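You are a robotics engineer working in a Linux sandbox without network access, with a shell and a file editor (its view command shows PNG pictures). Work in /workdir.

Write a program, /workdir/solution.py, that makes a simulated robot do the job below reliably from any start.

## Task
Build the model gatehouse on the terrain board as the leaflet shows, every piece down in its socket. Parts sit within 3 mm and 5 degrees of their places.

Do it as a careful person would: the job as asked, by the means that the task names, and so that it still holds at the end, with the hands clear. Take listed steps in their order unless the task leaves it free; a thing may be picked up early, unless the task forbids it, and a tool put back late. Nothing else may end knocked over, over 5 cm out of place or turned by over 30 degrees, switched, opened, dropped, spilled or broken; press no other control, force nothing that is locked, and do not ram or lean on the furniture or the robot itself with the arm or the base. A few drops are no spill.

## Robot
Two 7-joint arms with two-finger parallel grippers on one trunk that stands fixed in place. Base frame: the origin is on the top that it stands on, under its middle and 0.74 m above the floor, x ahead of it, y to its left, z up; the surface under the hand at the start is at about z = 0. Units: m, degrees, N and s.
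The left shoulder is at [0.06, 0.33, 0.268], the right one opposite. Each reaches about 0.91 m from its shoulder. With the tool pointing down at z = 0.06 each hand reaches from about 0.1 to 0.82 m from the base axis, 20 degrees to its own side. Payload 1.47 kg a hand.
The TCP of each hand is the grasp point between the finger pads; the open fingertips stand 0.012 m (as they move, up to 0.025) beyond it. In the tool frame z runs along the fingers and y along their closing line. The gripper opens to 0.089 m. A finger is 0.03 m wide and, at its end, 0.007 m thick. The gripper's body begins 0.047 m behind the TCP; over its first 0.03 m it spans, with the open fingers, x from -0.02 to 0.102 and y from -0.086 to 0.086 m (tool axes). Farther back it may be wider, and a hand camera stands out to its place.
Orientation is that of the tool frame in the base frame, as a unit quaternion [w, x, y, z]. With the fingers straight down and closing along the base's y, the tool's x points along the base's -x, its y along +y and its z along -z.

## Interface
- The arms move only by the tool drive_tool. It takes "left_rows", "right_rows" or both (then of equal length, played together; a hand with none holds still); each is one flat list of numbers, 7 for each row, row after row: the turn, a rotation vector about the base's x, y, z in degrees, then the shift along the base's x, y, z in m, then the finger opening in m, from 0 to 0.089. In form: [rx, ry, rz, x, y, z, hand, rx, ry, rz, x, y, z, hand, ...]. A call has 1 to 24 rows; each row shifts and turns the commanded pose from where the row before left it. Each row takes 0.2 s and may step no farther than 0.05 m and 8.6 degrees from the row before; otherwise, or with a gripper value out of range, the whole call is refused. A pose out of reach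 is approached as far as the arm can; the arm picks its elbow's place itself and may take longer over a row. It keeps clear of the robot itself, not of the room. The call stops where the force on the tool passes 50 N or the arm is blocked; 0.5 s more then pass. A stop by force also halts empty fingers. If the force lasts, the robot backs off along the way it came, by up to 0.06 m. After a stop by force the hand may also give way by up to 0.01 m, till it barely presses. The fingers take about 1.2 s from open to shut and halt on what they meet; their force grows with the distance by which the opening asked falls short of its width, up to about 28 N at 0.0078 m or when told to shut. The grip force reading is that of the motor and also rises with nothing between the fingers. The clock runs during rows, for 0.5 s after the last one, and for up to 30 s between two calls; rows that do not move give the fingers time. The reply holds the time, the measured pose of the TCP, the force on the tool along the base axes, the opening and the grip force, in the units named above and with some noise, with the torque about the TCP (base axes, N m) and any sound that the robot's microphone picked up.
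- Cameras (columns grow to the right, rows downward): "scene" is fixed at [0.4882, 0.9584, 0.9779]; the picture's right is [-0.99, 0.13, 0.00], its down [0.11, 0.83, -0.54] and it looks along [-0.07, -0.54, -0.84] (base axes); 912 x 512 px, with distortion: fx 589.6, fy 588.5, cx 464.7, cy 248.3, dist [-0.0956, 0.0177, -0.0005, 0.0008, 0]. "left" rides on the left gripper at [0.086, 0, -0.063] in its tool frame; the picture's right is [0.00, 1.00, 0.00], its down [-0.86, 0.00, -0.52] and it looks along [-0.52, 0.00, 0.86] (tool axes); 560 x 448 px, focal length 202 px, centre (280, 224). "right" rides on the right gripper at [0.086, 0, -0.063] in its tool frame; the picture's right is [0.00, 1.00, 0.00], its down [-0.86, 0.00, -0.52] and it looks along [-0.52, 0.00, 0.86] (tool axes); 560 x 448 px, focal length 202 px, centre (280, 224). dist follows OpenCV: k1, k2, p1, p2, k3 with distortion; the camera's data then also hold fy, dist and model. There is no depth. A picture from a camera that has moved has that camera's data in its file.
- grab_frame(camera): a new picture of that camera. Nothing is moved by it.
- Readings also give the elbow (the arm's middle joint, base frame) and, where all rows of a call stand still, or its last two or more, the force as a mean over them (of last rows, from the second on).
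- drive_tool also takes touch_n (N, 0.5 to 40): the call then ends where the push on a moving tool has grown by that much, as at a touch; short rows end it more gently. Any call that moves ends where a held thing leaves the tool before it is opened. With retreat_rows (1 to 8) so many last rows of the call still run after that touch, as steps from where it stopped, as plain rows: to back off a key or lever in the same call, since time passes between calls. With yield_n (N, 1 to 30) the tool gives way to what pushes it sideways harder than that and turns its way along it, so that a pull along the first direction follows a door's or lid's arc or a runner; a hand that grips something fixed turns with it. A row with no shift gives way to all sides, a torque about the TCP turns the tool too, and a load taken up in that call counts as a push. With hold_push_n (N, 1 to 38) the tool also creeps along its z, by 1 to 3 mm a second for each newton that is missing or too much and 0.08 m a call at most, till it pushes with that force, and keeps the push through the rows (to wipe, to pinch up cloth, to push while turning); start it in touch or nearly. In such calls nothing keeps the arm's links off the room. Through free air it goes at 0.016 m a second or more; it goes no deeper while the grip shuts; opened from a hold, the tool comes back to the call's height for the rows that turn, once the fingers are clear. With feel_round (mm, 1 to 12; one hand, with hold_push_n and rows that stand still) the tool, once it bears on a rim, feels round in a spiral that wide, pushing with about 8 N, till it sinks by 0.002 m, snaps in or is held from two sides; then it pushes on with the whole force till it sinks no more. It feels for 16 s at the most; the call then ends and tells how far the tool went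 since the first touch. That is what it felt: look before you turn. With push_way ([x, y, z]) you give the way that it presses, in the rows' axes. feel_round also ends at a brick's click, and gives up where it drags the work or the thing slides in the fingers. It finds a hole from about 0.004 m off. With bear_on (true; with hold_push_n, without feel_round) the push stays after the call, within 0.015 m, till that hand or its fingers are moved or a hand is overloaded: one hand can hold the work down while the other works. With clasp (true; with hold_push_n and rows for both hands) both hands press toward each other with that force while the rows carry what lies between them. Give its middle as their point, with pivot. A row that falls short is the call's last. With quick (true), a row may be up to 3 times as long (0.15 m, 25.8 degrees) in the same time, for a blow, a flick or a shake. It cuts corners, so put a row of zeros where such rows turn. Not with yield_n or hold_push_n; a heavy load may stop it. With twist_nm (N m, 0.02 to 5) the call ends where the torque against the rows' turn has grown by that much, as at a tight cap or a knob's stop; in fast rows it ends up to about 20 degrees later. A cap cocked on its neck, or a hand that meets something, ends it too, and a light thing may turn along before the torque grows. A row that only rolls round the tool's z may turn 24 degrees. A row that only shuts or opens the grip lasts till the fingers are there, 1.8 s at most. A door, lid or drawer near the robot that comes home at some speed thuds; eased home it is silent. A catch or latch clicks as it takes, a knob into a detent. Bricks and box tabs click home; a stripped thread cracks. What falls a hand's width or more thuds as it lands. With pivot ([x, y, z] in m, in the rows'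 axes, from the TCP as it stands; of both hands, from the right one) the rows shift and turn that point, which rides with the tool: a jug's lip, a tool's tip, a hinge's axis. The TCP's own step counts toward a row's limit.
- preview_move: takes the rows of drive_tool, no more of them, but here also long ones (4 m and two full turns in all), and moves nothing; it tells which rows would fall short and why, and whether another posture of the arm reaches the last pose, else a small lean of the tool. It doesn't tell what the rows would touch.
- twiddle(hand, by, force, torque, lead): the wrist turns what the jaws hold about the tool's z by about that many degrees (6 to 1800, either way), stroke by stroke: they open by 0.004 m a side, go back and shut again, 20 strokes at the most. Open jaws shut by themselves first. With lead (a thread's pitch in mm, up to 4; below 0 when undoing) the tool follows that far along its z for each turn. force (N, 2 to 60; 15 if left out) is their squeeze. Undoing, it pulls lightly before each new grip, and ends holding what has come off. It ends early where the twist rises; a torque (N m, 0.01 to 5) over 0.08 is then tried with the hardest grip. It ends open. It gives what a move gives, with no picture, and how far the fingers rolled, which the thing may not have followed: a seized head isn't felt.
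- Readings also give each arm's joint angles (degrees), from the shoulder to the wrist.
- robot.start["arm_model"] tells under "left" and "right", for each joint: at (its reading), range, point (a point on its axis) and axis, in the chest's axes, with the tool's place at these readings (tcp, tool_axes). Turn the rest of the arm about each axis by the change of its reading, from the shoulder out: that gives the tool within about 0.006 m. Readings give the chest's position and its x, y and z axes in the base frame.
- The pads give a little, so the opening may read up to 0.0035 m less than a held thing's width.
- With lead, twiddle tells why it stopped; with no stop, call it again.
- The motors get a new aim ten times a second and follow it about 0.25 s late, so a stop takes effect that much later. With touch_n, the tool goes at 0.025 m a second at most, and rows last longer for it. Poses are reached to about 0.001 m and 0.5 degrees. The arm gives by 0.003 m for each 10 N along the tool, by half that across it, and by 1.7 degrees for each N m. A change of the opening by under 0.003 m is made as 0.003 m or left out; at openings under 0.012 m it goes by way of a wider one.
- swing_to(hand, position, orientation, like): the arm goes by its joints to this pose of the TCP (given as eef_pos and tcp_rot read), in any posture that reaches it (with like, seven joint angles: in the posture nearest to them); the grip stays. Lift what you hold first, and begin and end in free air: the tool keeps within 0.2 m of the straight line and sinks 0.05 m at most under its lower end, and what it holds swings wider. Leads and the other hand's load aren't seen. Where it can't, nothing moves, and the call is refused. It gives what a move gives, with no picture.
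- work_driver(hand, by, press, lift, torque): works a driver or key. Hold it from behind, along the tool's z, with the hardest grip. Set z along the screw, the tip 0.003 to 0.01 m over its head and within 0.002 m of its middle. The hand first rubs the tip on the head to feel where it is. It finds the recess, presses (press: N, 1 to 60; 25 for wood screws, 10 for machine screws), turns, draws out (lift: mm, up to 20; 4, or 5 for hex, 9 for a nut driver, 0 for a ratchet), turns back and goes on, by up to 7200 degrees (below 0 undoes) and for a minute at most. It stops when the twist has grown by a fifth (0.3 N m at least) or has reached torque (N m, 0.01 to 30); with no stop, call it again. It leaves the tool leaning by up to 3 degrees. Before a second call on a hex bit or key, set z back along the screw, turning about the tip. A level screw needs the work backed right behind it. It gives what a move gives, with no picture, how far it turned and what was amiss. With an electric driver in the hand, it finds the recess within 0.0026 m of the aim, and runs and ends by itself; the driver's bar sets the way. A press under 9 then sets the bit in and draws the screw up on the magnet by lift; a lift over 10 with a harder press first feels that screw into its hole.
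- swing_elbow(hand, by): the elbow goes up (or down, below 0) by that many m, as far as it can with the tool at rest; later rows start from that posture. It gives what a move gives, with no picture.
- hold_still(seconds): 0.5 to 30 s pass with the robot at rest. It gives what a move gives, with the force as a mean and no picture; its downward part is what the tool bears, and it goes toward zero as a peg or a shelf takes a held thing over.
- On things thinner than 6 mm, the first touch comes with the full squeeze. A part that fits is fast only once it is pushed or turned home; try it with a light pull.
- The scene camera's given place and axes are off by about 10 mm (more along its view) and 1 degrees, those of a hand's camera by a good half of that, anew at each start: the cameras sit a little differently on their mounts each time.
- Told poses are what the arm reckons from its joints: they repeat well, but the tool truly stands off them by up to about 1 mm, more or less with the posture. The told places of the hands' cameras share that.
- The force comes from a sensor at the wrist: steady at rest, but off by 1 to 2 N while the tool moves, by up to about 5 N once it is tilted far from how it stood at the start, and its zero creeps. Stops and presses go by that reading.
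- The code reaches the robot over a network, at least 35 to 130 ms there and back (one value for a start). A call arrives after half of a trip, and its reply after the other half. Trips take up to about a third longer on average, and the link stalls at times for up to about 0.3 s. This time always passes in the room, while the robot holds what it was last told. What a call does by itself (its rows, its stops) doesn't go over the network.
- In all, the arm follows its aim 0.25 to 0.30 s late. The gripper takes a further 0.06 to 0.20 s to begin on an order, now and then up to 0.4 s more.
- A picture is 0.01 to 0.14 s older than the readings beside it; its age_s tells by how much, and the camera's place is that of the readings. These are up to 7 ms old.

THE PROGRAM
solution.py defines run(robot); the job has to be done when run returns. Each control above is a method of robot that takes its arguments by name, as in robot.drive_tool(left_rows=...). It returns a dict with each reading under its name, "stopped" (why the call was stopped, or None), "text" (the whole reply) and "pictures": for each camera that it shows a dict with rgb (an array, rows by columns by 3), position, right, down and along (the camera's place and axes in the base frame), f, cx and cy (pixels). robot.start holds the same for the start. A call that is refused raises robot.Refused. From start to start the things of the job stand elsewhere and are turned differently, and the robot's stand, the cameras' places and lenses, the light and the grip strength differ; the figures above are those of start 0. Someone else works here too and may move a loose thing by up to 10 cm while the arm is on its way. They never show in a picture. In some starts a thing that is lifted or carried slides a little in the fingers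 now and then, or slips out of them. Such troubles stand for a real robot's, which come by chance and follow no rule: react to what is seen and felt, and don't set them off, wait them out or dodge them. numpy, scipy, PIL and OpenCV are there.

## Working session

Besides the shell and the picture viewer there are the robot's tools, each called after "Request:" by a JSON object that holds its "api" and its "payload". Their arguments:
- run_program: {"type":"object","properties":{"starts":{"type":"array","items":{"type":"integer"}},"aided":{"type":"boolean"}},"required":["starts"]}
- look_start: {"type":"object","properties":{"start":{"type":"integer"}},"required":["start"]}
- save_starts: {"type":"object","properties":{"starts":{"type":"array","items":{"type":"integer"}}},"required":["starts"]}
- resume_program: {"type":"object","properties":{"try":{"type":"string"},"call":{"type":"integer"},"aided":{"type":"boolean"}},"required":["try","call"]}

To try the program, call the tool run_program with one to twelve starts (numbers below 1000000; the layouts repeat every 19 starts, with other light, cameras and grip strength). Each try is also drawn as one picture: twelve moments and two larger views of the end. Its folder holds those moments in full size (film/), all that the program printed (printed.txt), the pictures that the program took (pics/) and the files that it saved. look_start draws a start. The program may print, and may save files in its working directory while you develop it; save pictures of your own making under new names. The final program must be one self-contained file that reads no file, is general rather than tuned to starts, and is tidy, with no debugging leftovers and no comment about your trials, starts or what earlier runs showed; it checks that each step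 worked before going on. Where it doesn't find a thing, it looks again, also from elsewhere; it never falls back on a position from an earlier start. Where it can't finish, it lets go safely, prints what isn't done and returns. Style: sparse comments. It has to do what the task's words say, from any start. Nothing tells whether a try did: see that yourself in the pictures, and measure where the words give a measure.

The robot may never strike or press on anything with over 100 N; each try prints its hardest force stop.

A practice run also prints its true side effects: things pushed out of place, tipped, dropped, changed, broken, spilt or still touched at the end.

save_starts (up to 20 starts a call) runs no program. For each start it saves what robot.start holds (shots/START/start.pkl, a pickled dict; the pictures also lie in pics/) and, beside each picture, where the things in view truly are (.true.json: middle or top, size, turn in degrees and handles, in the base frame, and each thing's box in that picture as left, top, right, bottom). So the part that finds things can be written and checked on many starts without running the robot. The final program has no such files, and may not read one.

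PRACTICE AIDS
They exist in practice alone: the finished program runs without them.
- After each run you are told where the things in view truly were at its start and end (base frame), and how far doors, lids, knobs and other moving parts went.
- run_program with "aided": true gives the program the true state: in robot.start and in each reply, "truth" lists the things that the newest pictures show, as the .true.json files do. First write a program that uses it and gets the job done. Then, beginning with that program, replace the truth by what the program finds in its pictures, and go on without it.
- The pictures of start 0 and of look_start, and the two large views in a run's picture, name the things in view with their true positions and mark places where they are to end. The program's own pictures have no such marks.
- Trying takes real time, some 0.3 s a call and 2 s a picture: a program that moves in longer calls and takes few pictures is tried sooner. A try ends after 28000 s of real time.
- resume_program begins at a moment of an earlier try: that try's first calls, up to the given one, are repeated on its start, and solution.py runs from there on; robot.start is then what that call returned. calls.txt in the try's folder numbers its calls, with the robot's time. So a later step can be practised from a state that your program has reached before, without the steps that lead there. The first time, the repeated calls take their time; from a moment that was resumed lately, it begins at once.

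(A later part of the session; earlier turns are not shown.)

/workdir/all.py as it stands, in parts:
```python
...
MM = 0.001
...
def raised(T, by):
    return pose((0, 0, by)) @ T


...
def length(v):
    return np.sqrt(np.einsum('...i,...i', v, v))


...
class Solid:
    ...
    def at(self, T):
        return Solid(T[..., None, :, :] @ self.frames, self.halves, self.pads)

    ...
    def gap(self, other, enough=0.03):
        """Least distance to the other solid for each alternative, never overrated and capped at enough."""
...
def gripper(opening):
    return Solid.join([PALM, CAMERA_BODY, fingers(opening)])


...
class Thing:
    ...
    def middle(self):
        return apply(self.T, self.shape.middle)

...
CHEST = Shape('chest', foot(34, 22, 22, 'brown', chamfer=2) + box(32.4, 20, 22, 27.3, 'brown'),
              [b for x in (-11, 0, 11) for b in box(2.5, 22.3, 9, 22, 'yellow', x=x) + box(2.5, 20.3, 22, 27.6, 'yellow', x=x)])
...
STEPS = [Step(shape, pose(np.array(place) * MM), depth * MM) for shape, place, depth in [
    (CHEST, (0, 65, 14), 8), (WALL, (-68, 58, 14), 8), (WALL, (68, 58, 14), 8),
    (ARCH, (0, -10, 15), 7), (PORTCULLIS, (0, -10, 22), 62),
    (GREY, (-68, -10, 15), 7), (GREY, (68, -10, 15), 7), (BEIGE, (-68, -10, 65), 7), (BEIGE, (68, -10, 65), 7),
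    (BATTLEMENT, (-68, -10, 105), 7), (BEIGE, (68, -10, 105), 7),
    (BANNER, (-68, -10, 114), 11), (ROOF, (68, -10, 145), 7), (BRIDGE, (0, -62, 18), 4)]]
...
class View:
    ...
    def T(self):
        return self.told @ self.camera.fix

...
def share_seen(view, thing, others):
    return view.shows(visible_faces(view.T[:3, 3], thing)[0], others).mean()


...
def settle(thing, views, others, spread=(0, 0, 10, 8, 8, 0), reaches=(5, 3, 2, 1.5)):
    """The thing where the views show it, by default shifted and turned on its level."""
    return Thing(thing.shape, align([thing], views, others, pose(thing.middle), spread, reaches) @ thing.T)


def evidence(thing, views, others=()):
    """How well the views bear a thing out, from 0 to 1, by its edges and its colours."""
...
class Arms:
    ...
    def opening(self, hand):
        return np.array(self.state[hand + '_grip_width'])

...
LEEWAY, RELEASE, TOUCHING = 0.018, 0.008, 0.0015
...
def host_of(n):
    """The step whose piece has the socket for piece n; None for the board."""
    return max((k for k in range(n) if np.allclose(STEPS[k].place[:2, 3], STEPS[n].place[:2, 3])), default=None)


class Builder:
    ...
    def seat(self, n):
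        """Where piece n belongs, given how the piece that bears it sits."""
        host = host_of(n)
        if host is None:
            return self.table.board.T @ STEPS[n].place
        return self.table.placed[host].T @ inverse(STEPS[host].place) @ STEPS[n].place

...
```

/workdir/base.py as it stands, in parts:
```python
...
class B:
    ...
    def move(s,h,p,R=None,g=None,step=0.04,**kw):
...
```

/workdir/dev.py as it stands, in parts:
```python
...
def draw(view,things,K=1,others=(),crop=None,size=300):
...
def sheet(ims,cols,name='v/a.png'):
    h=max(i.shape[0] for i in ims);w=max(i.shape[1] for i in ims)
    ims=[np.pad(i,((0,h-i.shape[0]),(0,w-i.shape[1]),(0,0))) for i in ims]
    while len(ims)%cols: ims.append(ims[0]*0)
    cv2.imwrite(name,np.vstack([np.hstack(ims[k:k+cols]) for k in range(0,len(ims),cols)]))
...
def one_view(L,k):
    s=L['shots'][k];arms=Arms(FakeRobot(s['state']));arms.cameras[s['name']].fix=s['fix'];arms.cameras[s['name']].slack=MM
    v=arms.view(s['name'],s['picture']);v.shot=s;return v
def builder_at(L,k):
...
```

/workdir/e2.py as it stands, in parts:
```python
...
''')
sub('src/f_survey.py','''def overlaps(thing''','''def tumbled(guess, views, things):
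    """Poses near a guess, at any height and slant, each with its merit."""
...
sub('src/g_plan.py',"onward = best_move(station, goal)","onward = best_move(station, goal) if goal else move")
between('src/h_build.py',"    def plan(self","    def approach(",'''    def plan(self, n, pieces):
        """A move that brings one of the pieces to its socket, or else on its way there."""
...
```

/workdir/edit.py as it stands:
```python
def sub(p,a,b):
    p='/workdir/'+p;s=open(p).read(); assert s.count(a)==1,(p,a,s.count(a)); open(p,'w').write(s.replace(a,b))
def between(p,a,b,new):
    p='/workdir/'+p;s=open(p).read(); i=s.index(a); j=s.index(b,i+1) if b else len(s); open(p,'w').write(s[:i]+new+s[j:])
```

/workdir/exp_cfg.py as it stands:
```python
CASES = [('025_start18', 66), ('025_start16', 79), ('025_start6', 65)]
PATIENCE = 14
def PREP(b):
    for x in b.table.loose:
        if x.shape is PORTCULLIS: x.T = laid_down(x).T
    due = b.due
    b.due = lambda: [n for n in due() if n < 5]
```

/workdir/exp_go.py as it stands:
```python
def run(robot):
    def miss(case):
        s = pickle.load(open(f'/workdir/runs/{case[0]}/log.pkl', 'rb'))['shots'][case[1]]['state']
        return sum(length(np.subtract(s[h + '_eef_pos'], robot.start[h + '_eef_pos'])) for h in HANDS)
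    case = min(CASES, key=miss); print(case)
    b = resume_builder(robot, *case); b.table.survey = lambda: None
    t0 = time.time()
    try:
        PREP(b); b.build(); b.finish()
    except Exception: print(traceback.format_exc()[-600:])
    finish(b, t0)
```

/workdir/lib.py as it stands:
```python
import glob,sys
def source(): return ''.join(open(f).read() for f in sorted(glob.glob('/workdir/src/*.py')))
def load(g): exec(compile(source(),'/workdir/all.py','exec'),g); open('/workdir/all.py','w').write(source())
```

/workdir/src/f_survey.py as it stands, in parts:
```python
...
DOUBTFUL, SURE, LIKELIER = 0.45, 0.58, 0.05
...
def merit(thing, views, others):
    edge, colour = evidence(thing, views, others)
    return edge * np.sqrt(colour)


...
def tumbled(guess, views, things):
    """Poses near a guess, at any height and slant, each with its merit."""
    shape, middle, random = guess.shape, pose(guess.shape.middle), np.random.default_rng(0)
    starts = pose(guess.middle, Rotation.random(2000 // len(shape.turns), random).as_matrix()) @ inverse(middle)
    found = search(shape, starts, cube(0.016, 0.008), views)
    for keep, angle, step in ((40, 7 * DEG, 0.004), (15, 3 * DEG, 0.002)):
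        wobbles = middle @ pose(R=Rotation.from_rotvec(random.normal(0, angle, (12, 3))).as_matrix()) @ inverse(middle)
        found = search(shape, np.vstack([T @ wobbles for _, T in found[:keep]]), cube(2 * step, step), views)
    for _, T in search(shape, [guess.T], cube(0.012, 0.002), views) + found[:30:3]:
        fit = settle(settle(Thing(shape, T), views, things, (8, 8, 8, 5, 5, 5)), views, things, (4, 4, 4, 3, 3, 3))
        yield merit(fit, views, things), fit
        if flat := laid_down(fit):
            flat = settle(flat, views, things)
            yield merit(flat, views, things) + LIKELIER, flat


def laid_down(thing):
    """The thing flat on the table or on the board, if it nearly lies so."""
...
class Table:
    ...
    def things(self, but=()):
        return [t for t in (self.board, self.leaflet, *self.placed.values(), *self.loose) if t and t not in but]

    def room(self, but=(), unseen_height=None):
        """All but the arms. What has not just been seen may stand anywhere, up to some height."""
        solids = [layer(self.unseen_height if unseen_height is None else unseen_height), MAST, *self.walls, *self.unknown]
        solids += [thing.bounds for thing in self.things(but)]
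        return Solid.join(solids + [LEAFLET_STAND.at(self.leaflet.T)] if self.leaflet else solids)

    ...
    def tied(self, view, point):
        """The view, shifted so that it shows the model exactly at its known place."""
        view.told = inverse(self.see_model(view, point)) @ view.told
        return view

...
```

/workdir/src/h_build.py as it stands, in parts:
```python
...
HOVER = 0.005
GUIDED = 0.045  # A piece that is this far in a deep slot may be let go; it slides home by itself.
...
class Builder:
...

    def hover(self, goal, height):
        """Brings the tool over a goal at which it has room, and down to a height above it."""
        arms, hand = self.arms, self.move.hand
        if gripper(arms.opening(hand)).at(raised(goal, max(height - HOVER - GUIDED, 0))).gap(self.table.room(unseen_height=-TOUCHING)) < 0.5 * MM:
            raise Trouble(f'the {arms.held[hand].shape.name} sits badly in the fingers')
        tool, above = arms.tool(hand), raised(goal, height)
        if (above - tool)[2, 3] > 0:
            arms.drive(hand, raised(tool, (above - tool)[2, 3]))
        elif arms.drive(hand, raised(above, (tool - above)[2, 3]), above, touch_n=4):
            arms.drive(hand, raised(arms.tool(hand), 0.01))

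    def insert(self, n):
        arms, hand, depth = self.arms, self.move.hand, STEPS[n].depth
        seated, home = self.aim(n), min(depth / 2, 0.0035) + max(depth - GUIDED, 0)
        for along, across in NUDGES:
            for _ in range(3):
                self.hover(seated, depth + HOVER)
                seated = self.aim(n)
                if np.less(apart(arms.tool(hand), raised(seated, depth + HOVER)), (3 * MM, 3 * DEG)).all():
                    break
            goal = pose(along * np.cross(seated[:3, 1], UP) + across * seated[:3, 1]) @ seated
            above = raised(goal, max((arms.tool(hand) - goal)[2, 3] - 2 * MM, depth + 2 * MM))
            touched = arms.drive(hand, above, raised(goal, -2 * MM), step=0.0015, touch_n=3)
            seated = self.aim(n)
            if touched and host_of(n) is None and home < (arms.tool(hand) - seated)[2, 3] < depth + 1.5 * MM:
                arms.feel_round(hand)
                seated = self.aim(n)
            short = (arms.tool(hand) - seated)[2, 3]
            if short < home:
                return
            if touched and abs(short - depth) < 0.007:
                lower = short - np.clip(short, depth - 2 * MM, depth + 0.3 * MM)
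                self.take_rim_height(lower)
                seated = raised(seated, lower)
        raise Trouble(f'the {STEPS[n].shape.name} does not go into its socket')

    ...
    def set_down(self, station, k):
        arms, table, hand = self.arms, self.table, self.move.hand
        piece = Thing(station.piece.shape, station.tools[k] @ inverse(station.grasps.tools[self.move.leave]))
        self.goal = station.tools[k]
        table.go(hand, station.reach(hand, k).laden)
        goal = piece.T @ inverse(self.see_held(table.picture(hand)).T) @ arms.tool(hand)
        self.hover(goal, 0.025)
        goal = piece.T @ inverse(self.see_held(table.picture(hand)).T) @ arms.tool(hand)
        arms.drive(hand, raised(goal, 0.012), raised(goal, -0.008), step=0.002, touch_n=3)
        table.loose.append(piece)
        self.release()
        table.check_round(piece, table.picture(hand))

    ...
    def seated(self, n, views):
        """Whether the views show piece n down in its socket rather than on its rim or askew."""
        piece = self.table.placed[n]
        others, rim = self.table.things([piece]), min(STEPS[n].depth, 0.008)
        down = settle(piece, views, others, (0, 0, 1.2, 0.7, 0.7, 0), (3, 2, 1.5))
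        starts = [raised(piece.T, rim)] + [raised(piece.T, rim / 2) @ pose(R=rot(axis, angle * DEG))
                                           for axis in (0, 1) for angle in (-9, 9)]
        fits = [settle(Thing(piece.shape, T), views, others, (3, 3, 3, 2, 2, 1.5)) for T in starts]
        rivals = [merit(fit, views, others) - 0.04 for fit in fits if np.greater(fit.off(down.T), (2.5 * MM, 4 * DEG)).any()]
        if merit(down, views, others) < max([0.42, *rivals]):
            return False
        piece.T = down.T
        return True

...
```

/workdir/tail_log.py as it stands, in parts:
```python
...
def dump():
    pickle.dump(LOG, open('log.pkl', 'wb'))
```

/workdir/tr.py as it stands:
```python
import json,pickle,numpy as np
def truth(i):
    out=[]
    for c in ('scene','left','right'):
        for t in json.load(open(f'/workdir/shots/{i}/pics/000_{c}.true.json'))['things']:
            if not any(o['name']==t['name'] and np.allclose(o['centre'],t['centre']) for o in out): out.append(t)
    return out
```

```bash
cd /workdir && grep -v "model moved" runs/028_start6/notes.txt | cut -c1-170 | head -120; echo; grep -v "model moved" runs/027_start16/notes.txt | cut -c1-170 | head -90
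```

```text
  picture 0 left
  picture 1 right
STEP 4 portcullis t=482 left cost 13.9 at [0.23, 0.22, 0.0] grasp [0.0, 24.3, 41.5] z [-0.0, -1.0, 0.0] final False
  picture 2 left
  sees portcullis True [0.0, -0.2, 0.0] 0.0 0.65
  drive [-0.0, -0.4, -89.5] miss [0.0, 0.3, 0.6] [0.1, 0.0, -0.0] F [0.0, 0.6, -0.1] w 48.1 
  picture 3 left
  sees portcullis True [-0.6, -0.3, 0.0] 0.1 0.74
  drive [-0.6, -0.4, -20.7] miss [-0.4, -0.1, 0.1] [0.0, -0.0, -0.1] F [-0.1, 0.5, 0.0] w 48.1 
  drive [0.0, 0.0, -10.0] miss [0.2, 0.2, 6.7] [0.0, 0.0, 0.0] F [-0.1, 0.3, -0.1] w 48.1 TOUCH
  drive [0.0, 0.0, 1.0] miss [0.1, -0.3, -0.1] [0.0, 0.0, 0.0] F [-0.2, 0.2, -0.5] w 48.1 
  drive [0.0, 0.0, 110.0] miss [-0.3, 0.6, 0.9] [-0.0, 0.1, 0.0] F [0.1, 0.3, -0.6] w 40.0 
  !call swing_to the robot refused a move (it found no way there; nothing moved) left from [-109.0, -43.0, 45.0, 152.0, -98.0, -40.0, 20.0] to [-94.0, -31.0, 30.0, 149.0,
  picture 4 left
  held kept [-0.1, 0.4, -0.3] [-0.0, 0.0, 0.0] ev [0.84, 0.89] true-fit [0.4, 0.2, 0.7] zspan -76.0
! set_down Trouble the portcullis sits badly in the fingers
  picture 5 left
  held kept [-0.1, -0.1, 0.1] [-0.0, 0.5, -0.1] ev [0.86, 0.93] true-fit [1.1, -0.0, 0.2] zspan -76.0
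  drive [1.1, -0.2, -87.2] miss [-0.6, -0.6, 0.3] [0.2, 0.2, 0.0] F [0.0, 0.4, -0.6] w 40.0 
  picture 6 left
  held kept [-0.1, 0.2, -0.3] [-0.0, 0.5, -0.0] ev [0.86, 0.92] true-fit [0.5, -0.2, 0.4] zspan -76.0
  drive [0.4, 0.3, -33.4] miss [-0.2, 0.2, 8.6] [0.2, 0.2, 0.0] F [0.3, 0.7, 0.0] w 40.0 TOUCH
  drive [-0.0, 0.1, 110.0] miss [0.4, 0.2, 0.2] [-0.1, 0.0, -0.0] F [-0.1, 0.4, -0.4] w 48.1 
  picture 7 left
  sees portcullis True [-0.9, 0.2, 0.0] 0.0 0.67
  done set_down
  done put_aside
  picture 8 left
  picture 9 left
  seated 0 True views 2 merit 0.47
  seated 1 True views 2 merit 0.72
  seated 2 True views 2 merit 0.71
  seated 3 True views 2 merit 0.75
  done inspect
STEP 4 portcullis t=574 left cost 15.4 at [0.01, 0.17, 0.0] grasp [0.0, 24.3, 33.5] z [-0.0, -1.0, -0.0] final False
  picture 10 left
  sees portcullis True [0.1, -0.1, 0.0] 0.0 0.66
  drive [-0.2, -0.1, -89.7] miss [-0.3, 0.2, 0.1] [0.0, 0.1, -0.1] F [-0.2, 0.0, 0.0] w 58.0 
  picture 11 left
  sees portcullis True [-0.4, 0.9, 0.0] -0.0 0.78
  drive [-0.1, 0.6, -20.3] miss [0.2, 0.5, 0.1] [0.0, 0.1, 0.1] F [-0.2, 0.4, -0.3] w 58.0 
  drive [0.0, 0.0, -10.0] miss [-0.8, -0.4, 5.2] [0.0, 0.0, 0.0] F [-0.5, 0.5, 0.4] w 58.0 TOUCH
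  drive [0.0, -0.0, 2.7] miss [0.2, -0.1, -0.4] [-0.0, -0.0, -0.1] F [-0.1, 0.2, -0.2] w 58.0 
  drive [0.0, 0.0, 110.0] miss [0.2, -0.2, 0.6] [0.1, 0.1, -0.0] F [0.2, 0.1, -0.6] w 40.0 
  picture 12 left
  held kept [-0.1, 0.2, -0.1] [-0.0, 0.3, -0.1] ev [0.84, 0.86] true-fit [0.6, 0.2, 0.5] zspan -76.0
! set_down Trouble the portcullis sits badly in the fingers
  !call swing_to the portcullis slipped out of the fingers left from [-32.0, -7.0, 0.0, 140.0, -15.0, 41.0, -2.0] to [-14.0, -16.0, 0.0, 152.0, -19.0, 22.0, -32.0] other 
  swing stopped stopped (left hand): the held thing left the tool; the commanded pose is now the measured one
! set_down Dropped the portcullis slipped out of the fingers
! put_aside Dropped the portcullis slipped out of the fingers
  picture 13 left
  picture 14 left
  picture 15 left
  picture 16 left
  study portcullis [0.474, 0.017, 0.002] -> 0.76 [0.474, 0.016, 0.002] cpu 45
  FOUND portcullis [0.474, 0.016, 0.002] up [0.0, 1.0, 0.0]
  picture 17 left
  picture 18 left
  seated 0 True views 2 merit 0.55
  seated 1 True views 2 merit 0.74
  seated 2 True views 2 merit 0.68
  seated 3 True views 2 merit 0.73
  done inspect
STEP 4 portcullis t=685 left cost 16.0 at [0.47, 0.02, 0.0] grasp [0.0, 24.3, 9.5] z [-0.0, -1.0, -0.0] final False
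  picture 19 left
  sees portcullis True [-0.0, -0.0, 0.0] -0.0 0.69
  drive [-0.3, -0.2, -90.3] miss [0.2, 0.5, 0.3] [0.2, 0.2, 0.2] F [-0.3, 0.2, -0.2] w 58.0 
  picture 20 left
  sees portcullis True [-0.1, 0.3, 0.0] 0.0 0.77
  drive [-0.5, -0.2, -20.7] miss [-0.1, -0.1, 0.4] [-0.2, -0.4, 0.1] F [-0.4, 0.1, -0.6] w 58.0 
  drive [0.0, 0.0, -10.0] miss [0.5, -0.1, 5.2] [-0.0, 0.0, 0.1] F [-0.2, -0.1, -0.2] w 58.0 TOUCH
  drive [-0.0, 0.0, 2.7] miss [-0.3, 0.2, -0.5] [0.0, -0.0, -0.1] F [-0.1, 0.3, -0.3] w 58.0 
  drive [0.0, 0.0, 110.0] miss [-1.0, -0.8, -0.9] [0.1, -0.1, -0.1] F [-0.4, 0.2, -0.6] w 40.0 
  picture 21 left
  held kept [-0.2, -0.0, -1.0] [0.0, 0.0, 0.3] ev [0.83, 0.87] true-fit [-0.1, 0.2, 1.0] zspan -76.0
! set_down Trouble the portcullis sits badly in the fingers
  picture 22 left
  held kept [-0.1, -0.2, -0.4] [0.0, 0.1, 0.3] ev [0.86, 0.91] true-fit [-0.4, 0.1, 1.0] zspan -75.0
  drive [-0.2, -0.6, -87.0] miss [-0.3, -0.0, -0.4] [0.0, -0.1, -0.2] F [-0.2, 0.2, -0.4] w 40.0 
  picture 23 left
  held kept [-0.1, 0.1, -0.8] [0.0, 0.1, 0.3] ev [0.83, 0.92] true-fit [0.1, 0.3, 1.1] zspan -76.0
  drive [0.6, -0.1, -33.1] miss [0.2, 0.2, 9.0] [0.0, -0.1, -0.1] F [-0.1, 0.0, -0.1] w 40.0 TOUCH
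  drive [-0.0, 0.0, 110.0] miss [-0.1, 0.3, -0.6] [-0.1, 0.1, -0.0] F [-0.2, -0.1, -0.5] w 48.1 
  picture 24 left
  sees portcullis True [0.3, -0.1, 0.0] -0.1 0.75
  done set_down
  done put_aside
  picture 25 left
  picture 26 left
  seated 0 True views 2 merit 0.50
  seated 1 True views 2 merit 0.74
  seated 2 True views 2 merit 0.71
  seated 3 True views 2 merit 0.73
  done inspect
STEP 4 portcullis t=774 left cost 11.0 at [0.35, -0.19, 0.0] grasp [0.0, 24.3, 53.5] z [-0.0, -1.0, 0.0] final False
  picture 27 left
  sees portcullis True [0.1, -0.1, 0.0] -0.0 0.72
  drive [0.4, -0.2, -89.8] miss [0.1, -0.2, -0.2] [0.2, 0.2, -0.0] F [-0.3, -0.2, -0.4] w 58.0 
  picture 28 left
  sees portcullis True [-0.3, -0.5, 0.0] 0.0 0.79
  drive [-0.3, -0.4, -19.8] miss [-0.0, -0.1, -0.5] [-0.2, -0.3, -0.1] F [-0.4, 0.0, -0.6] w 58.0 
  drive [0.0, 0.0, -10.0] miss [0.0, -0.1, 6.0] [0.0, 0.0, 0.0] F [-0.6, 0.4, -0.1] w 58.0 TOUCH
  drive [-0.0, 0.0, 2.6] miss [-0.2, 0.2, -0.2] [0.0, 0.0, 0.0] F [-0.3, 0.5, -0.6] w 58.0 
  drive [0.0, 0.0, 110.0] miss [-0.6, 0.3, -0.1] [0.0, 0.0, 0.0] F [-0.3, 0.3, -0.7] w 40.0 
  picture 29 left
  held kept [0.0, -0.2, -0.2] [0.1, 0.5, -0.1] ev [0.88, 0.88] true-fit [0.9, -0.1, -0.3] zspan -75.0
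! set_down Trouble the portcullis sits badly in the fingers
  picture 30 left
  held kept [0.3, -0.4, 2.1] [-0.0, -0.9, 0.0] ev [0.81, 0.91] true-fit [0.6, 0.3, -0.6] zspan -71.0
  drive [0.4, -0.7, -84.6] miss [0.3, 0.1, 0.4] [0.0, 0.1, -0.2] F [-0.5, 0.2, -0.5] w 40.0 
  picture 31 left
  held kept [0.1, -0.1, 1.6] [-0.0, -0.5, 0.0] ev [0.74, 0.93] true-fit [0.8, -0.7, 0.2] zspan -72.0
  drive [-0.6, 0.0, -34.1] miss [0.0, -0.2, 10.0] [0.0, 0.1, -0.2] F [-0.3, 0.4, -0.3] w 40.0 TOUCH
  drive [0.0, -0.0, 110.0] miss [-0.8, 0.7, -0.1] [0.1, 0.1, 0.0] F [-0.3, 0.3, -0.9] w 48.1 
  picture 32 left
  sees portcullis True [0.0, 0.3, 0.0] -0.2 0.71
  done set_down
  done put_aside
  picture 33 left

  picture 0 left
  picture 1 right
STEP 4 no move
  picture 2 left
  sees portcullis False [0.0, 0.0, 0.0] 0.0 0.2
! slide Trouble the portcullis is not where it was
  picture 3 left
  picture 4 left
  picture 5 left
  picture 6 left
  study portcullis [0.391, 0.301, 0.002] -> 0.79 [0.392, 0.302, 0.018] cpu 28
  FOUND portcullis [0.392, 0.302, 0.018] up [0.04, -0.92, -0.39]
  picture 7 left
  picture 8 left
  seated 0 True views 2 merit 0.65
  seated 1 True views 2 merit 0.80
  seated 2 False views 2 merit 0.32
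  seated 3 True views 2 merit 0.82
  picture 9 left
  seated 2 False views 3 merit 0.32
  picture 10 left
  seated 2 False views 4 merit 0.31
  picture 11 left
  seated 2 False views 5 merit 0.32
  picture 12 left
  seated 2 False views 6 merit 0.33
  picture 13 left
  seated 2 False views 7 merit 0.31
  seated 2 False views 7 merit 0.31
  done inspect
  picture 14 left
  picture 15 left
  picture 16 left
  picture 17 left
  study curtain wall [0.309, 0.063, 0.03] -> 0.84 [0.309, 0.063, 0.03] cpu 44
  FOUND curtain wall [0.309, 0.063, 0.03] up [-1.0, 0.0, 0.0]
STEP 2 curtain wall t=652 left cost 4.3 at [0.31, 0.06, 0.03] grasp [-19.2, 0.0, 42.3] z [0.87, -0.0, -0.5] final True
  picture 18 left
  sees curtain wall True [0.3, -0.2, 0.0] 0.0 0.87
  drive [-2.8, -3.7, -51.2] miss [-0.1, 0.3, -0.0] [-0.1, -0.1, 0.2] F [-0.3, 0.9, 0.1] w 88.8 
  picture 19 left
  sees curtain wall True [0.4, 0.4, 0.0] -0.1 0.85
  drive [11.8, 11.6, -27.6] miss [0.5, 0.3, -0.2] [-0.3, 0.0, 0.1] F [-0.3, 0.5, 0.3] w 88.8 
  drive [0.0, 0.0, 90.0] miss [-0.4, 0.3, 0.0] [0.0, 0.0, 0.0] F [-0.2, 0.5, -0.2] w 73.9 
  picture 20 left
  held kept [0.1, -0.1, -0.3] [-0.1, -0.1, 0.1] ev [0.87, 0.91] true-fit [0.4, -0.6, 1.0] zspan 1.0
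  drive [0.0, -0.0, -87.2] miss [-0.1, 0.2, 0.0] [0.2, 0.1, 0.2] F [0.0, 0.7, 0.1] w 73.9 
  picture 21 left
  held kept [0.2, -0.3, -0.2] [-0.1, -0.2, 0.1] ev [0.9, 0.89] true-fit [0.9, -0.7, -0.4] zspan 0.0
  drive [-0.1, -0.0, -15.3] miss [0.2, -0.4, 1.7] [0.1, -0.3, -0.2] F [-0.1, 0.8, 0.9] w 73.9 TOUCH
  picture 22 left
  held kept [0.2, -0.1, -0.1] [-0.1, -0.0, 0.1] ev [0.84, 0.9] true-fit [0.8, -0.8, 0.6] zspan 0.0
  drive [-13.4, -13.3, 80.7] miss [-0.8, 0.3, 0.0] [-0.0, 0.1, 0.0] F [-0.2, 0.9, 0.4] w 82.5 
  picture 23 left
  seated 2 True views 1 merit 0.81
STEP 4 portcullis t=696 left cost 11.5 at [0.39, 0.3, 0.02] grasp [-0.0, -24.3, 53.5] z [0.0, 1.0, 0.0] final False
  picture 24 left
  sees portcullis True [0.3, 0.0, 0.0] -0.1 0.76
  drive [3.5, 3.0, -90.8] miss [-0.2, 0.1, -0.2] [-0.0, -0.0, 0.1] F [-0.2, 0.7, -0.1] w 58.4 
  picture 25 left
  sees portcullis True [-0.2, -0.2, 0.0] -0.1 0.83
  drive [-5.0, -5.9, -18.1] miss [-0.3, 0.6, -0.7] [-0.1, 0.1, 0.1] F [-0.6, 0.5, 0.1] w 58.4 
  drive [0.0, 0.0, 110.0] miss [0.4, 0.0, -0.4] [0.0, 0.0, 0.0] F [-1.0, 0.7, 0.3] w 39.9 
  picture 26 left
  held kept [-0.1, -0.3, 0.2] [0.0, 0.1, -0.3] ev [0.86, 0.93] true-fit [0.4, 0.6, 0.4] zspan -76.0
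  drive [-0.0, 0.4, -65.2] miss [0.1, -0.3, -0.4] [0.1, -0.2, -0.0] F [-0.7, 0.7, 0.2] w 39.9 
  picture 27 left
  held kept [-0.1, -0.1, 0.0] [-0.0, 0.1, -0.2] ev [0.86, 0.91] true-fit [0.2, 1.1, 0.2] zspan -75.0
  drive [-0.1, 0.2, -33.1] miss [-0.1, -0.2, 8.8] [0.1, -0.2, -0.3] F [-0.9, 0.6, 0.7] w 39.9 TOUCH
  drive [-0.1, -0.0, 90.0] miss [0.3, 0.1, 0.5] [0.0, -0.1, 0.1] F [-0.5, 0.6, 0.3] w 48.5 
  picture 28 left
  sees portcullis True [0.5, 0.5, 0.0] -0.1 0.76
  done set_down
STEP 4 portcullis t=740 left cost 6.8 at [0.36, 0.29, 0.02] grasp [0.0, 11.7, 89.6] z [-0.0, -0.87, -0.5] final True
  picture 29 left
  sees portcullis True [-0.7, -0.0, 0.0] -0.0 0.77
  drive [3.0, 3.3, -81.1] miss [-0.0, 0.3, -0.6] [-0.0, 0.1, -0.2] F [-0.8, 0.6, 0.3] w 57.8 
  picture 30 left
  sees portcullis True [0.1, -0.3, 0.0] -0.1 0.75
  drive [-9.9, -11.1, -24.8] miss [-0.6, -0.5, -0.1] [-0.1, 0.2, -0.1] F [-0.8, 0.5, 0.2] w 57.8 
  drive [0.0, 0.0, 110.0] miss [-0.9, -0.2, -0.4] [0.0, 0.0, 0.0] F [-1.0, 0.7, -0.2] w 39.9 
  picture 31 left
  held kept [0.1, -0.1, 0.0] [0.1, 0.1, -0.1] ev [0.88, 0.96] true-fit [-0.2, 0.4, -0.1] zspan 0.0
  drive [0.6, 0.9, -23.2] miss [-0.1, -0.0, -0.3] [-0.3, -0.1, -0.2] F [-0.4, 0.6, 0.2] w 39.9 
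  picture 32 left
  held kept [0.1, -0.0, 0.0] [0.1, -0.2, -0.1] ev [0.87, 0.96] true-fit [0.3, 0.6, 0.5] zspan 0.0
  drive [-0.3, 0.2, -68.5] miss [-0.5, 0.0, 2.2] [-0.1, 0.1, -0.2] F [-0.5, 0.6, 0.8] w 39.9 TOUCH
  picture 33 left
  held kept [-0.1, -0.2, -0.0] [0.1, -0.0, -0.1] ev [0.7, 0.47] true-fit [10.6, -0.4, 6.5] zspan -11.0
  drive [11.8, -11.6, 69.5] miss [0.4, -0.0, -0.3] [-0.0, -0.1, -0.0] F [-0.4, 0.5, 0.0] w 47.9 
```

```bash
cd /workdir && export OMP_NUM_THREADS=1 && python3 - <<'E'
from edit import *
sub('src/f_survey.py','''        yield merit(fit, views, things), fit
        if flat := laid_down(fit):
            flat = settle(flat, views, things)
            yield merit(flat, views, things) + LIKELIER, flat
''','''        worth = merit(fit, views, things)
        yield worth, fit
        if flat := laid_down(fit):
            flat = settle(flat, views, things)
            yield max(merit(flat, views, things), worth * (fit.middle[2] < flat.middle[2])) + LIKELIER, flat
''')
sub('src/h_build.py','''    def hover(self, goal, height):
        """Brings the tool over a goal at which it has room, and down to a height above it."""
        arms, hand = self.arms, self.move.hand
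        if gripper(arms.opening(hand)).at(raised(goal, max(height - HOVER - GUIDED, 0))).gap(self.table.room(unseen_height=-TOUCHING)) < 0.5 * MM:
''','''    def hover(self, goal, height, short):
        """Brings the tool to a height over a goal, provided that it has room down to short of that goal."""
        arms, hand = self.arms, self.move.hand
        if gripper(arms.opening(hand)).at(raised(goal, short)).gap(self.table.room(unseen_height=-TOUCHING)) < 0.5 * MM:
''')
sub('src/h_build.py','self.hover(seated, depth + HOVER)','self.hover(seated, depth + HOVER, max(depth - GUIDED, MM))')
sub('src/h_build.py','self.hover(goal, 0.025)','self.hover(goal, 0.025, 0.004)')
E
cat > t42.py <<'E'
from dev import *
import sys
ims=[]
for run,shots in (('026_start18',(8,9,10,26,27,39)),('028_start6',(8,9,17,18,25,26))):
    L=pickle.load(open(f'runs/{run}/log.pkl','rb'))
    for k in shots:
        b=builder_at(L,k);t=b.table;v=t.tied(one_view(L,k),t.board.middle)
        c=t.placed[0];o=t.things([c]);print(run,k,np.round(evidence(c,[v],o),2),round(share_seen(v,c,o),2))
        ims.append(draw(v,[c],others=o,crop=c,size=300))
sheet(ims,6)
E
python3 t42.py
```

```text
026_start18 8 [0.44 0.88] 1.0
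026_start18 9 [0.44 0.83] 1.0
026_start18 10 [0.64 0.87] 1.0
026_start18 26 [0.44 0.89] 1.0
026_start18 27 [0.49 0.79] 1.0
026_start18 39 [0.45 0.87] 1.0
028_start6 8 [0.49 0.88] 1.0
028_start6 9 [0.48 0.86] 1.0
028_start6 17 [0.53 0.87] 1.0
028_start6 18 [0.66 0.62] 1.0
028_start6 25 [0.51 0.9 ] 1.0
028_start6 26 [0.48 0.86] 1.0
```

View /workdir/v/a.png

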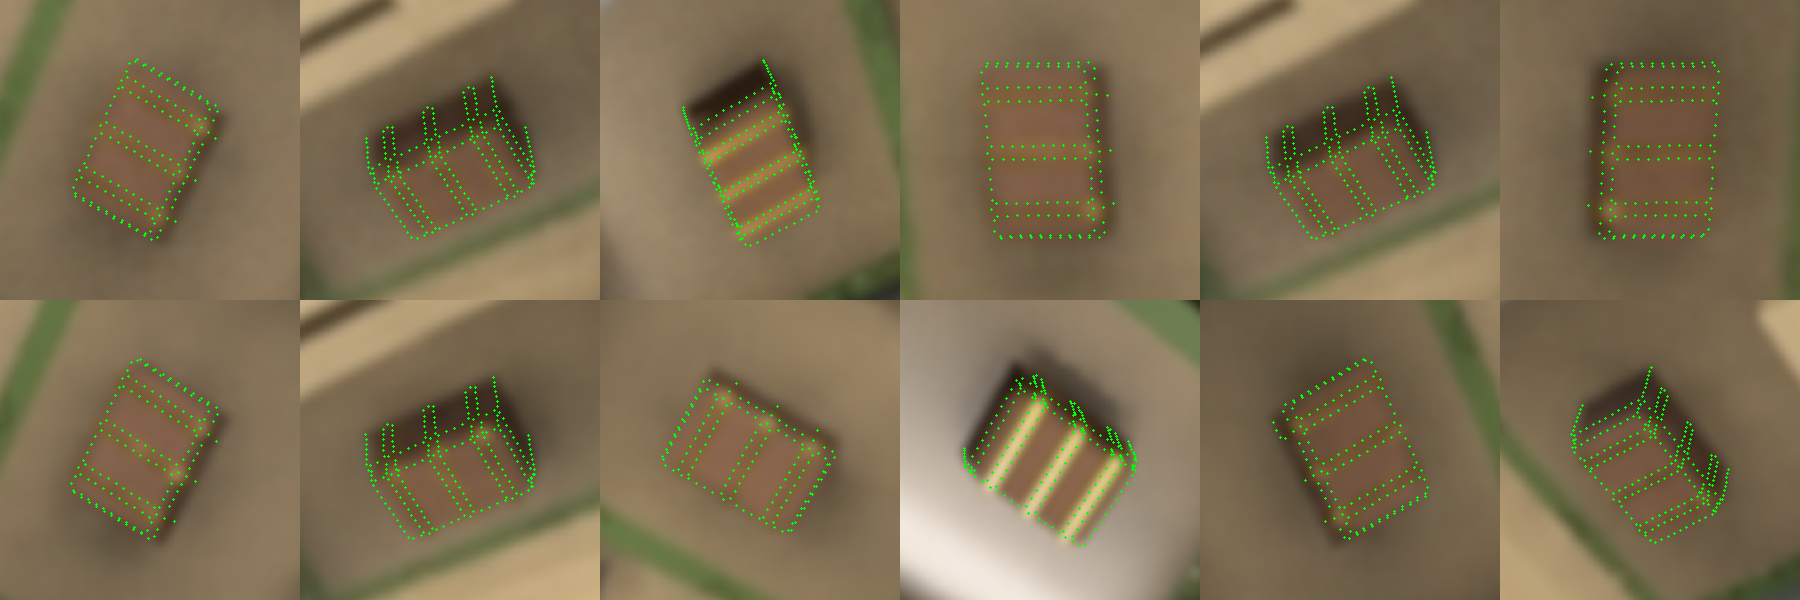

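```bash
cd /workdir && export OMP_NUM_THREADS=1 && nproc && free -g | head -2 && cat > t43.py <<'E'
from dev import *
import sys,os
from multiprocessing import Pool
def job(run):
    L=pickle.load(open(f'runs/{run}/log.pkl','rb'));out=[]
    if 'top' not in L: return out
    for k,s in enumerate(L['shots']):
        w=s['world']
        if not w or w['board'] is None or not w['loose'] and not w['placed'] or s['held'][s['name']]: continue
        try:
            b=builder_at(L,k)
        except Exception as e: continue
        t=b.table;v=one_view(L,k)
        if length(v.T[:3,3]-t.board.middle)>.4 or share_seen(v,t.board,[])<.5: continue
        try: v=t.tied(v,t.board.middle)
        except Trouble: continue
        for n in range(14):
            present=n in t.placed
            if not present and (host_of(n) is not None and host_of(n) not in t.placed): continue
            p=t.placed.get(n) or Thing(STEPS[n].shape,b.seat(n));o=t.things([p])
            if share_seen(v,p,o)<.4 or length(v.T[:3,3]-p.middle)>.33: continue
            if not present and any(x.shape is p.shape and length(x.middle-p.middle)<.02 for x in t.loose): continue
            d=settle(p,[v],o,(0,0,1.2,.7,.7,0),(3,2,1.5));out.append((run,k,n,present,*evidence(d,[v],o)))
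    return out
if __name__=='__main__':
    runs=[r for r in sorted(os.listdir('runs')) if r[:3] in ('015','017','019','025') and os.path.exists(f'runs/{r}/log.pkl')]
    with Pool(4) as P: R=sum(P.map(job,runs,1),[])
    pickle.dump(R,open('seat_stats.pkl','wb'))
    for n in range(14):
        for pr in (1,0):
            a=np.array([r[4:] for r in R if r[2]==n and r[3]==pr])
            if len(a): print(n,STEPS[n].shape.name,'present' if pr else 'absent ',len(a),'merit',np.percentile(a[:,0]*a[:,1]**.5,[0,2,10,50,90,98,100]).round(2),'colour',np.percentile(a[:,1],[2,50,98]).round(2))
E
timeout 570 python3 t43.py
```

```text
1
               total        used        free      shared  buff/cache   available
Mem:               3           0           3           0           0           3
0 chest present 734 merit [0.25 0.38 0.45 0.57 0.67 0.72 0.77] colour [0.52 0.82 0.93]
0 chest absent  14 merit [0.05 0.06 0.06 0.08 0.1  0.11 0.11] colour [0.04 0.07 0.11]
1 curtain wall present 709 merit [0.44 0.62 0.67 0.75 0.82 0.84 0.88] colour [0.71 0.94 0.97]
1 curtain wall absent  49 merit [0.06 0.08 0.14 0.23 0.36 0.4  0.42] colour [0.12 0.46 0.82]
2 curtain wall present 628 merit [0.   0.57 0.64 0.72 0.81 0.85 0.88] colour [0.61 0.88 0.97]
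2 curtain wall absent  97 merit [0.06 0.07 0.09 0.16 0.33 0.73 0.79] colour [0.11 0.25 0.96]
3 gate arch present 657 merit [0.47 0.52 0.58 0.71 0.81 0.85 0.87] colour [0.58 0.89 0.95]
3 gate arch absent  118 merit [0.01 0.01 0.03 0.09 0.17 0.22 0.24] colour [0.   0.12 0.52]
4 portcullis present 276 merit [0.38 0.47 0.54 0.64 0.81 0.87 0.91] colour [0.67 0.86 0.96]
4 portcullis absent  164 merit [0.14 0.17 0.19 0.33 0.61 0.68 0.75] colour [0.23 0.4  0.68]
5 grey storey present 107 merit [0.26 0.35 0.48 0.67 0.84 0.88 0.88] colour [0.29 0.78 0.96]
5 grey storey absent  455 merit [0.05 0.1  0.13 0.2  0.3  0.32 0.37] colour [0.17 0.45 0.72]
6 grey storey present 146 merit [0.33 0.37 0.46 0.69 0.83 0.86 0.89] colour [0.34 0.89 0.96]
6 grey storey absent  383 merit [0.02 0.04 0.1  0.18 0.27 0.31 0.36] colour [0.04 0.4  0.76]
7 beige storey present 135 merit [0.57 0.61 0.64 0.74 0.81 0.84 0.86] colour [0.76 0.9  0.96]
7 beige storey absent  47 merit [0.05 0.05 0.08 0.17 0.25 0.31 0.32] colour [0.01 0.25 0.77]
8 beige storey present 164 merit [0.42 0.49 0.61 0.72 0.82 0.86 0.87] colour [0.76 0.91 0.96]
8 beige storey absent  39 merit [0.03 0.04 0.06 0.16 0.24 0.28 0.34] colour [0.01 0.23 0.55]
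9 battlement present 278 merit [0.35 0.67 0.71 0.78 0.84 0.86 0.88] colour [0.85 0.94 0.96]
9 battlement absent  44 merit [0.02 0.02 0.02 0.04 0.1  0.12 0.13] colour [0.01 0.02 0.19]
10 beige storey present 162 merit [0.49 0.56 0.58 0.7  0.79 0.84 0.87] colour [0.77 0.9  0.96]
10 beige storey absent  43 merit [0.02 0.05 0.23 0.3  0.39 0.43 0.51] colour [0.14 0.75 0.9 ]
11 banner present 230 merit [0.46 0.53 0.59 0.66 0.74 0.79 0.8 ] colour [0.63 0.83 0.91]
11 banner absent  40 merit [0.01 0.02 0.04 0.1  0.15 0.18 0.18] colour [0.02 0.12 0.24]
12 roof present 192 merit [0.55 0.58 0.63 0.72 0.78 0.81 0.84] colour [0.84 0.96 0.97]
12 roof absent  53 merit [0.02 0.02 0.02 0.04 0.05 0.06 0.09] colour [0.01 0.02 0.05]
13 bridge present 63 merit [0.52 0.56 0.63 0.76 0.81 0.84 0.85] colour [0.71 0.89 0.95]
13 bridge absent  574 merit [0.   0.   0.   0.01 0.01 0.03 0.07] colour [0.   0.   0.01]
```

```bash
cd /workdir && export OMP_NUM_THREADS=1 && python3 - <<'E'
from edit import *
sub('src/h_build.py','''        if merit(down, views, others) < max([0.42, *rivals]):
            return False
''','''        floor = 0.3 if piece.shape is CHEST else 0.42  # The chest's bands only show when they glint.
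        if merit(down, views, others) < max([floor, *rivals]):
            return False
''')
E
python3 build.py tail_dbg.py exp_head.py exp_cfg.py exp_go.py
```

```text
2100 lines
```

Request:
{"api": "resume_program", "payload": {"try": "025_start6", "call": 277, "aided": true}}

```text
start 6: the program ran to its end; ended at 953 s after 205 calls; force stops 0; side effects: none; picture: runs/029_start6/film.png
truly, at the start (base frame, m): grey tower storey middle [0.149, 0.203, 0.029], turned 99.0 degrees; grey tower storey middle [0.5, -0.178, 0.029], turned -24.0 degrees; beige tower storey middle [0.422, 0.41, 0.024], turned -3.0 degrees; beige tower storey middle [0.092, -0.145, 0.024], turned -6.0 degrees; beige tower storey middle [0.106, -0.064, 0.024], turned -65.0 degrees; battlement middle [0.383, 0.286, 0.015], turned 42.0 degrees; yellow banner middle [0.278, 0.376, 0.039], turned -151.0 degrees; red roof middle [0.51, -0.341, 0.029], turned 49.0 degrees; gate arch middle [0.347, 0.499, 0.035], turned -96.0 degrees; portcullis middle [0.208, 0.3, 0.044], turned -56.0 degrees; curtain wall middle [0.503, 0.149, 0.027], turned -160.0 degrees; curtain wall middle [0.35, -0.35, 0.027], turned -81.0 degrees; wooden bridge middle [0.485, -0.037, 0.009], turned -9.0 degrees; treasure chest middle [0.355, -0.211, 0.014], turned -33.0 degrees; gatehouse leaflet middle [0.667, -0.021, 0.133], turned -91.0 degrees; terrain board middle [0.315, 0.05, 0.011], turned -90.0 degrees
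truly, at the end (base frame, m): grey tower storey middle [0.148, 0.202, 0.029], turned 99.0 degrees; grey tower storey middle [0.5, -0.178, 0.029], turned -24.0 degrees; beige tower storey middle [0.422, 0.41, 0.024], turned -3.0 degrees; beige tower storey middle [0.092, -0.145, 0.024], turned -6.0 degrees; beige tower storey middle [0.106, -0.064, 0.024], turned -65.0 degrees; battlement middle [0.383, 0.286, 0.015], turned 42.0 degrees; yellow banner middle [0.278, 0.376, 0.039], turned -151.0 degrees; red roof middle [0.51, -0.341, 0.029], turned 49.0 degrees; gate arch middle [0.306, 0.051, 0.05], turned -90.0 degrees; portcullis middle [0.306, 0.05, 0.062], turned 90.0 degrees; curtain wall middle [0.373, 0.118, 0.041], turned 90.0 degrees; curtain wall middle [0.372, -0.018, 0.041], turned 90.0 degrees; wooden bridge middle [0.485, -0.037, 0.009], turned -9.0 degrees; treasure chest middle [0.38, 0.05, 0.028], turned 90.0 degrees
('025_start6', 65)
Trouble: the portcullis slipped out of the fingers.
Trouble: the fingers did not close on the portcullis as they should.
Trouble: the arm did not get where it should.
rim hits 0 feels 0 slides 0 placed 5 views 44 calls 163 time 952.6 real 539 cpu 170 MB 564
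```

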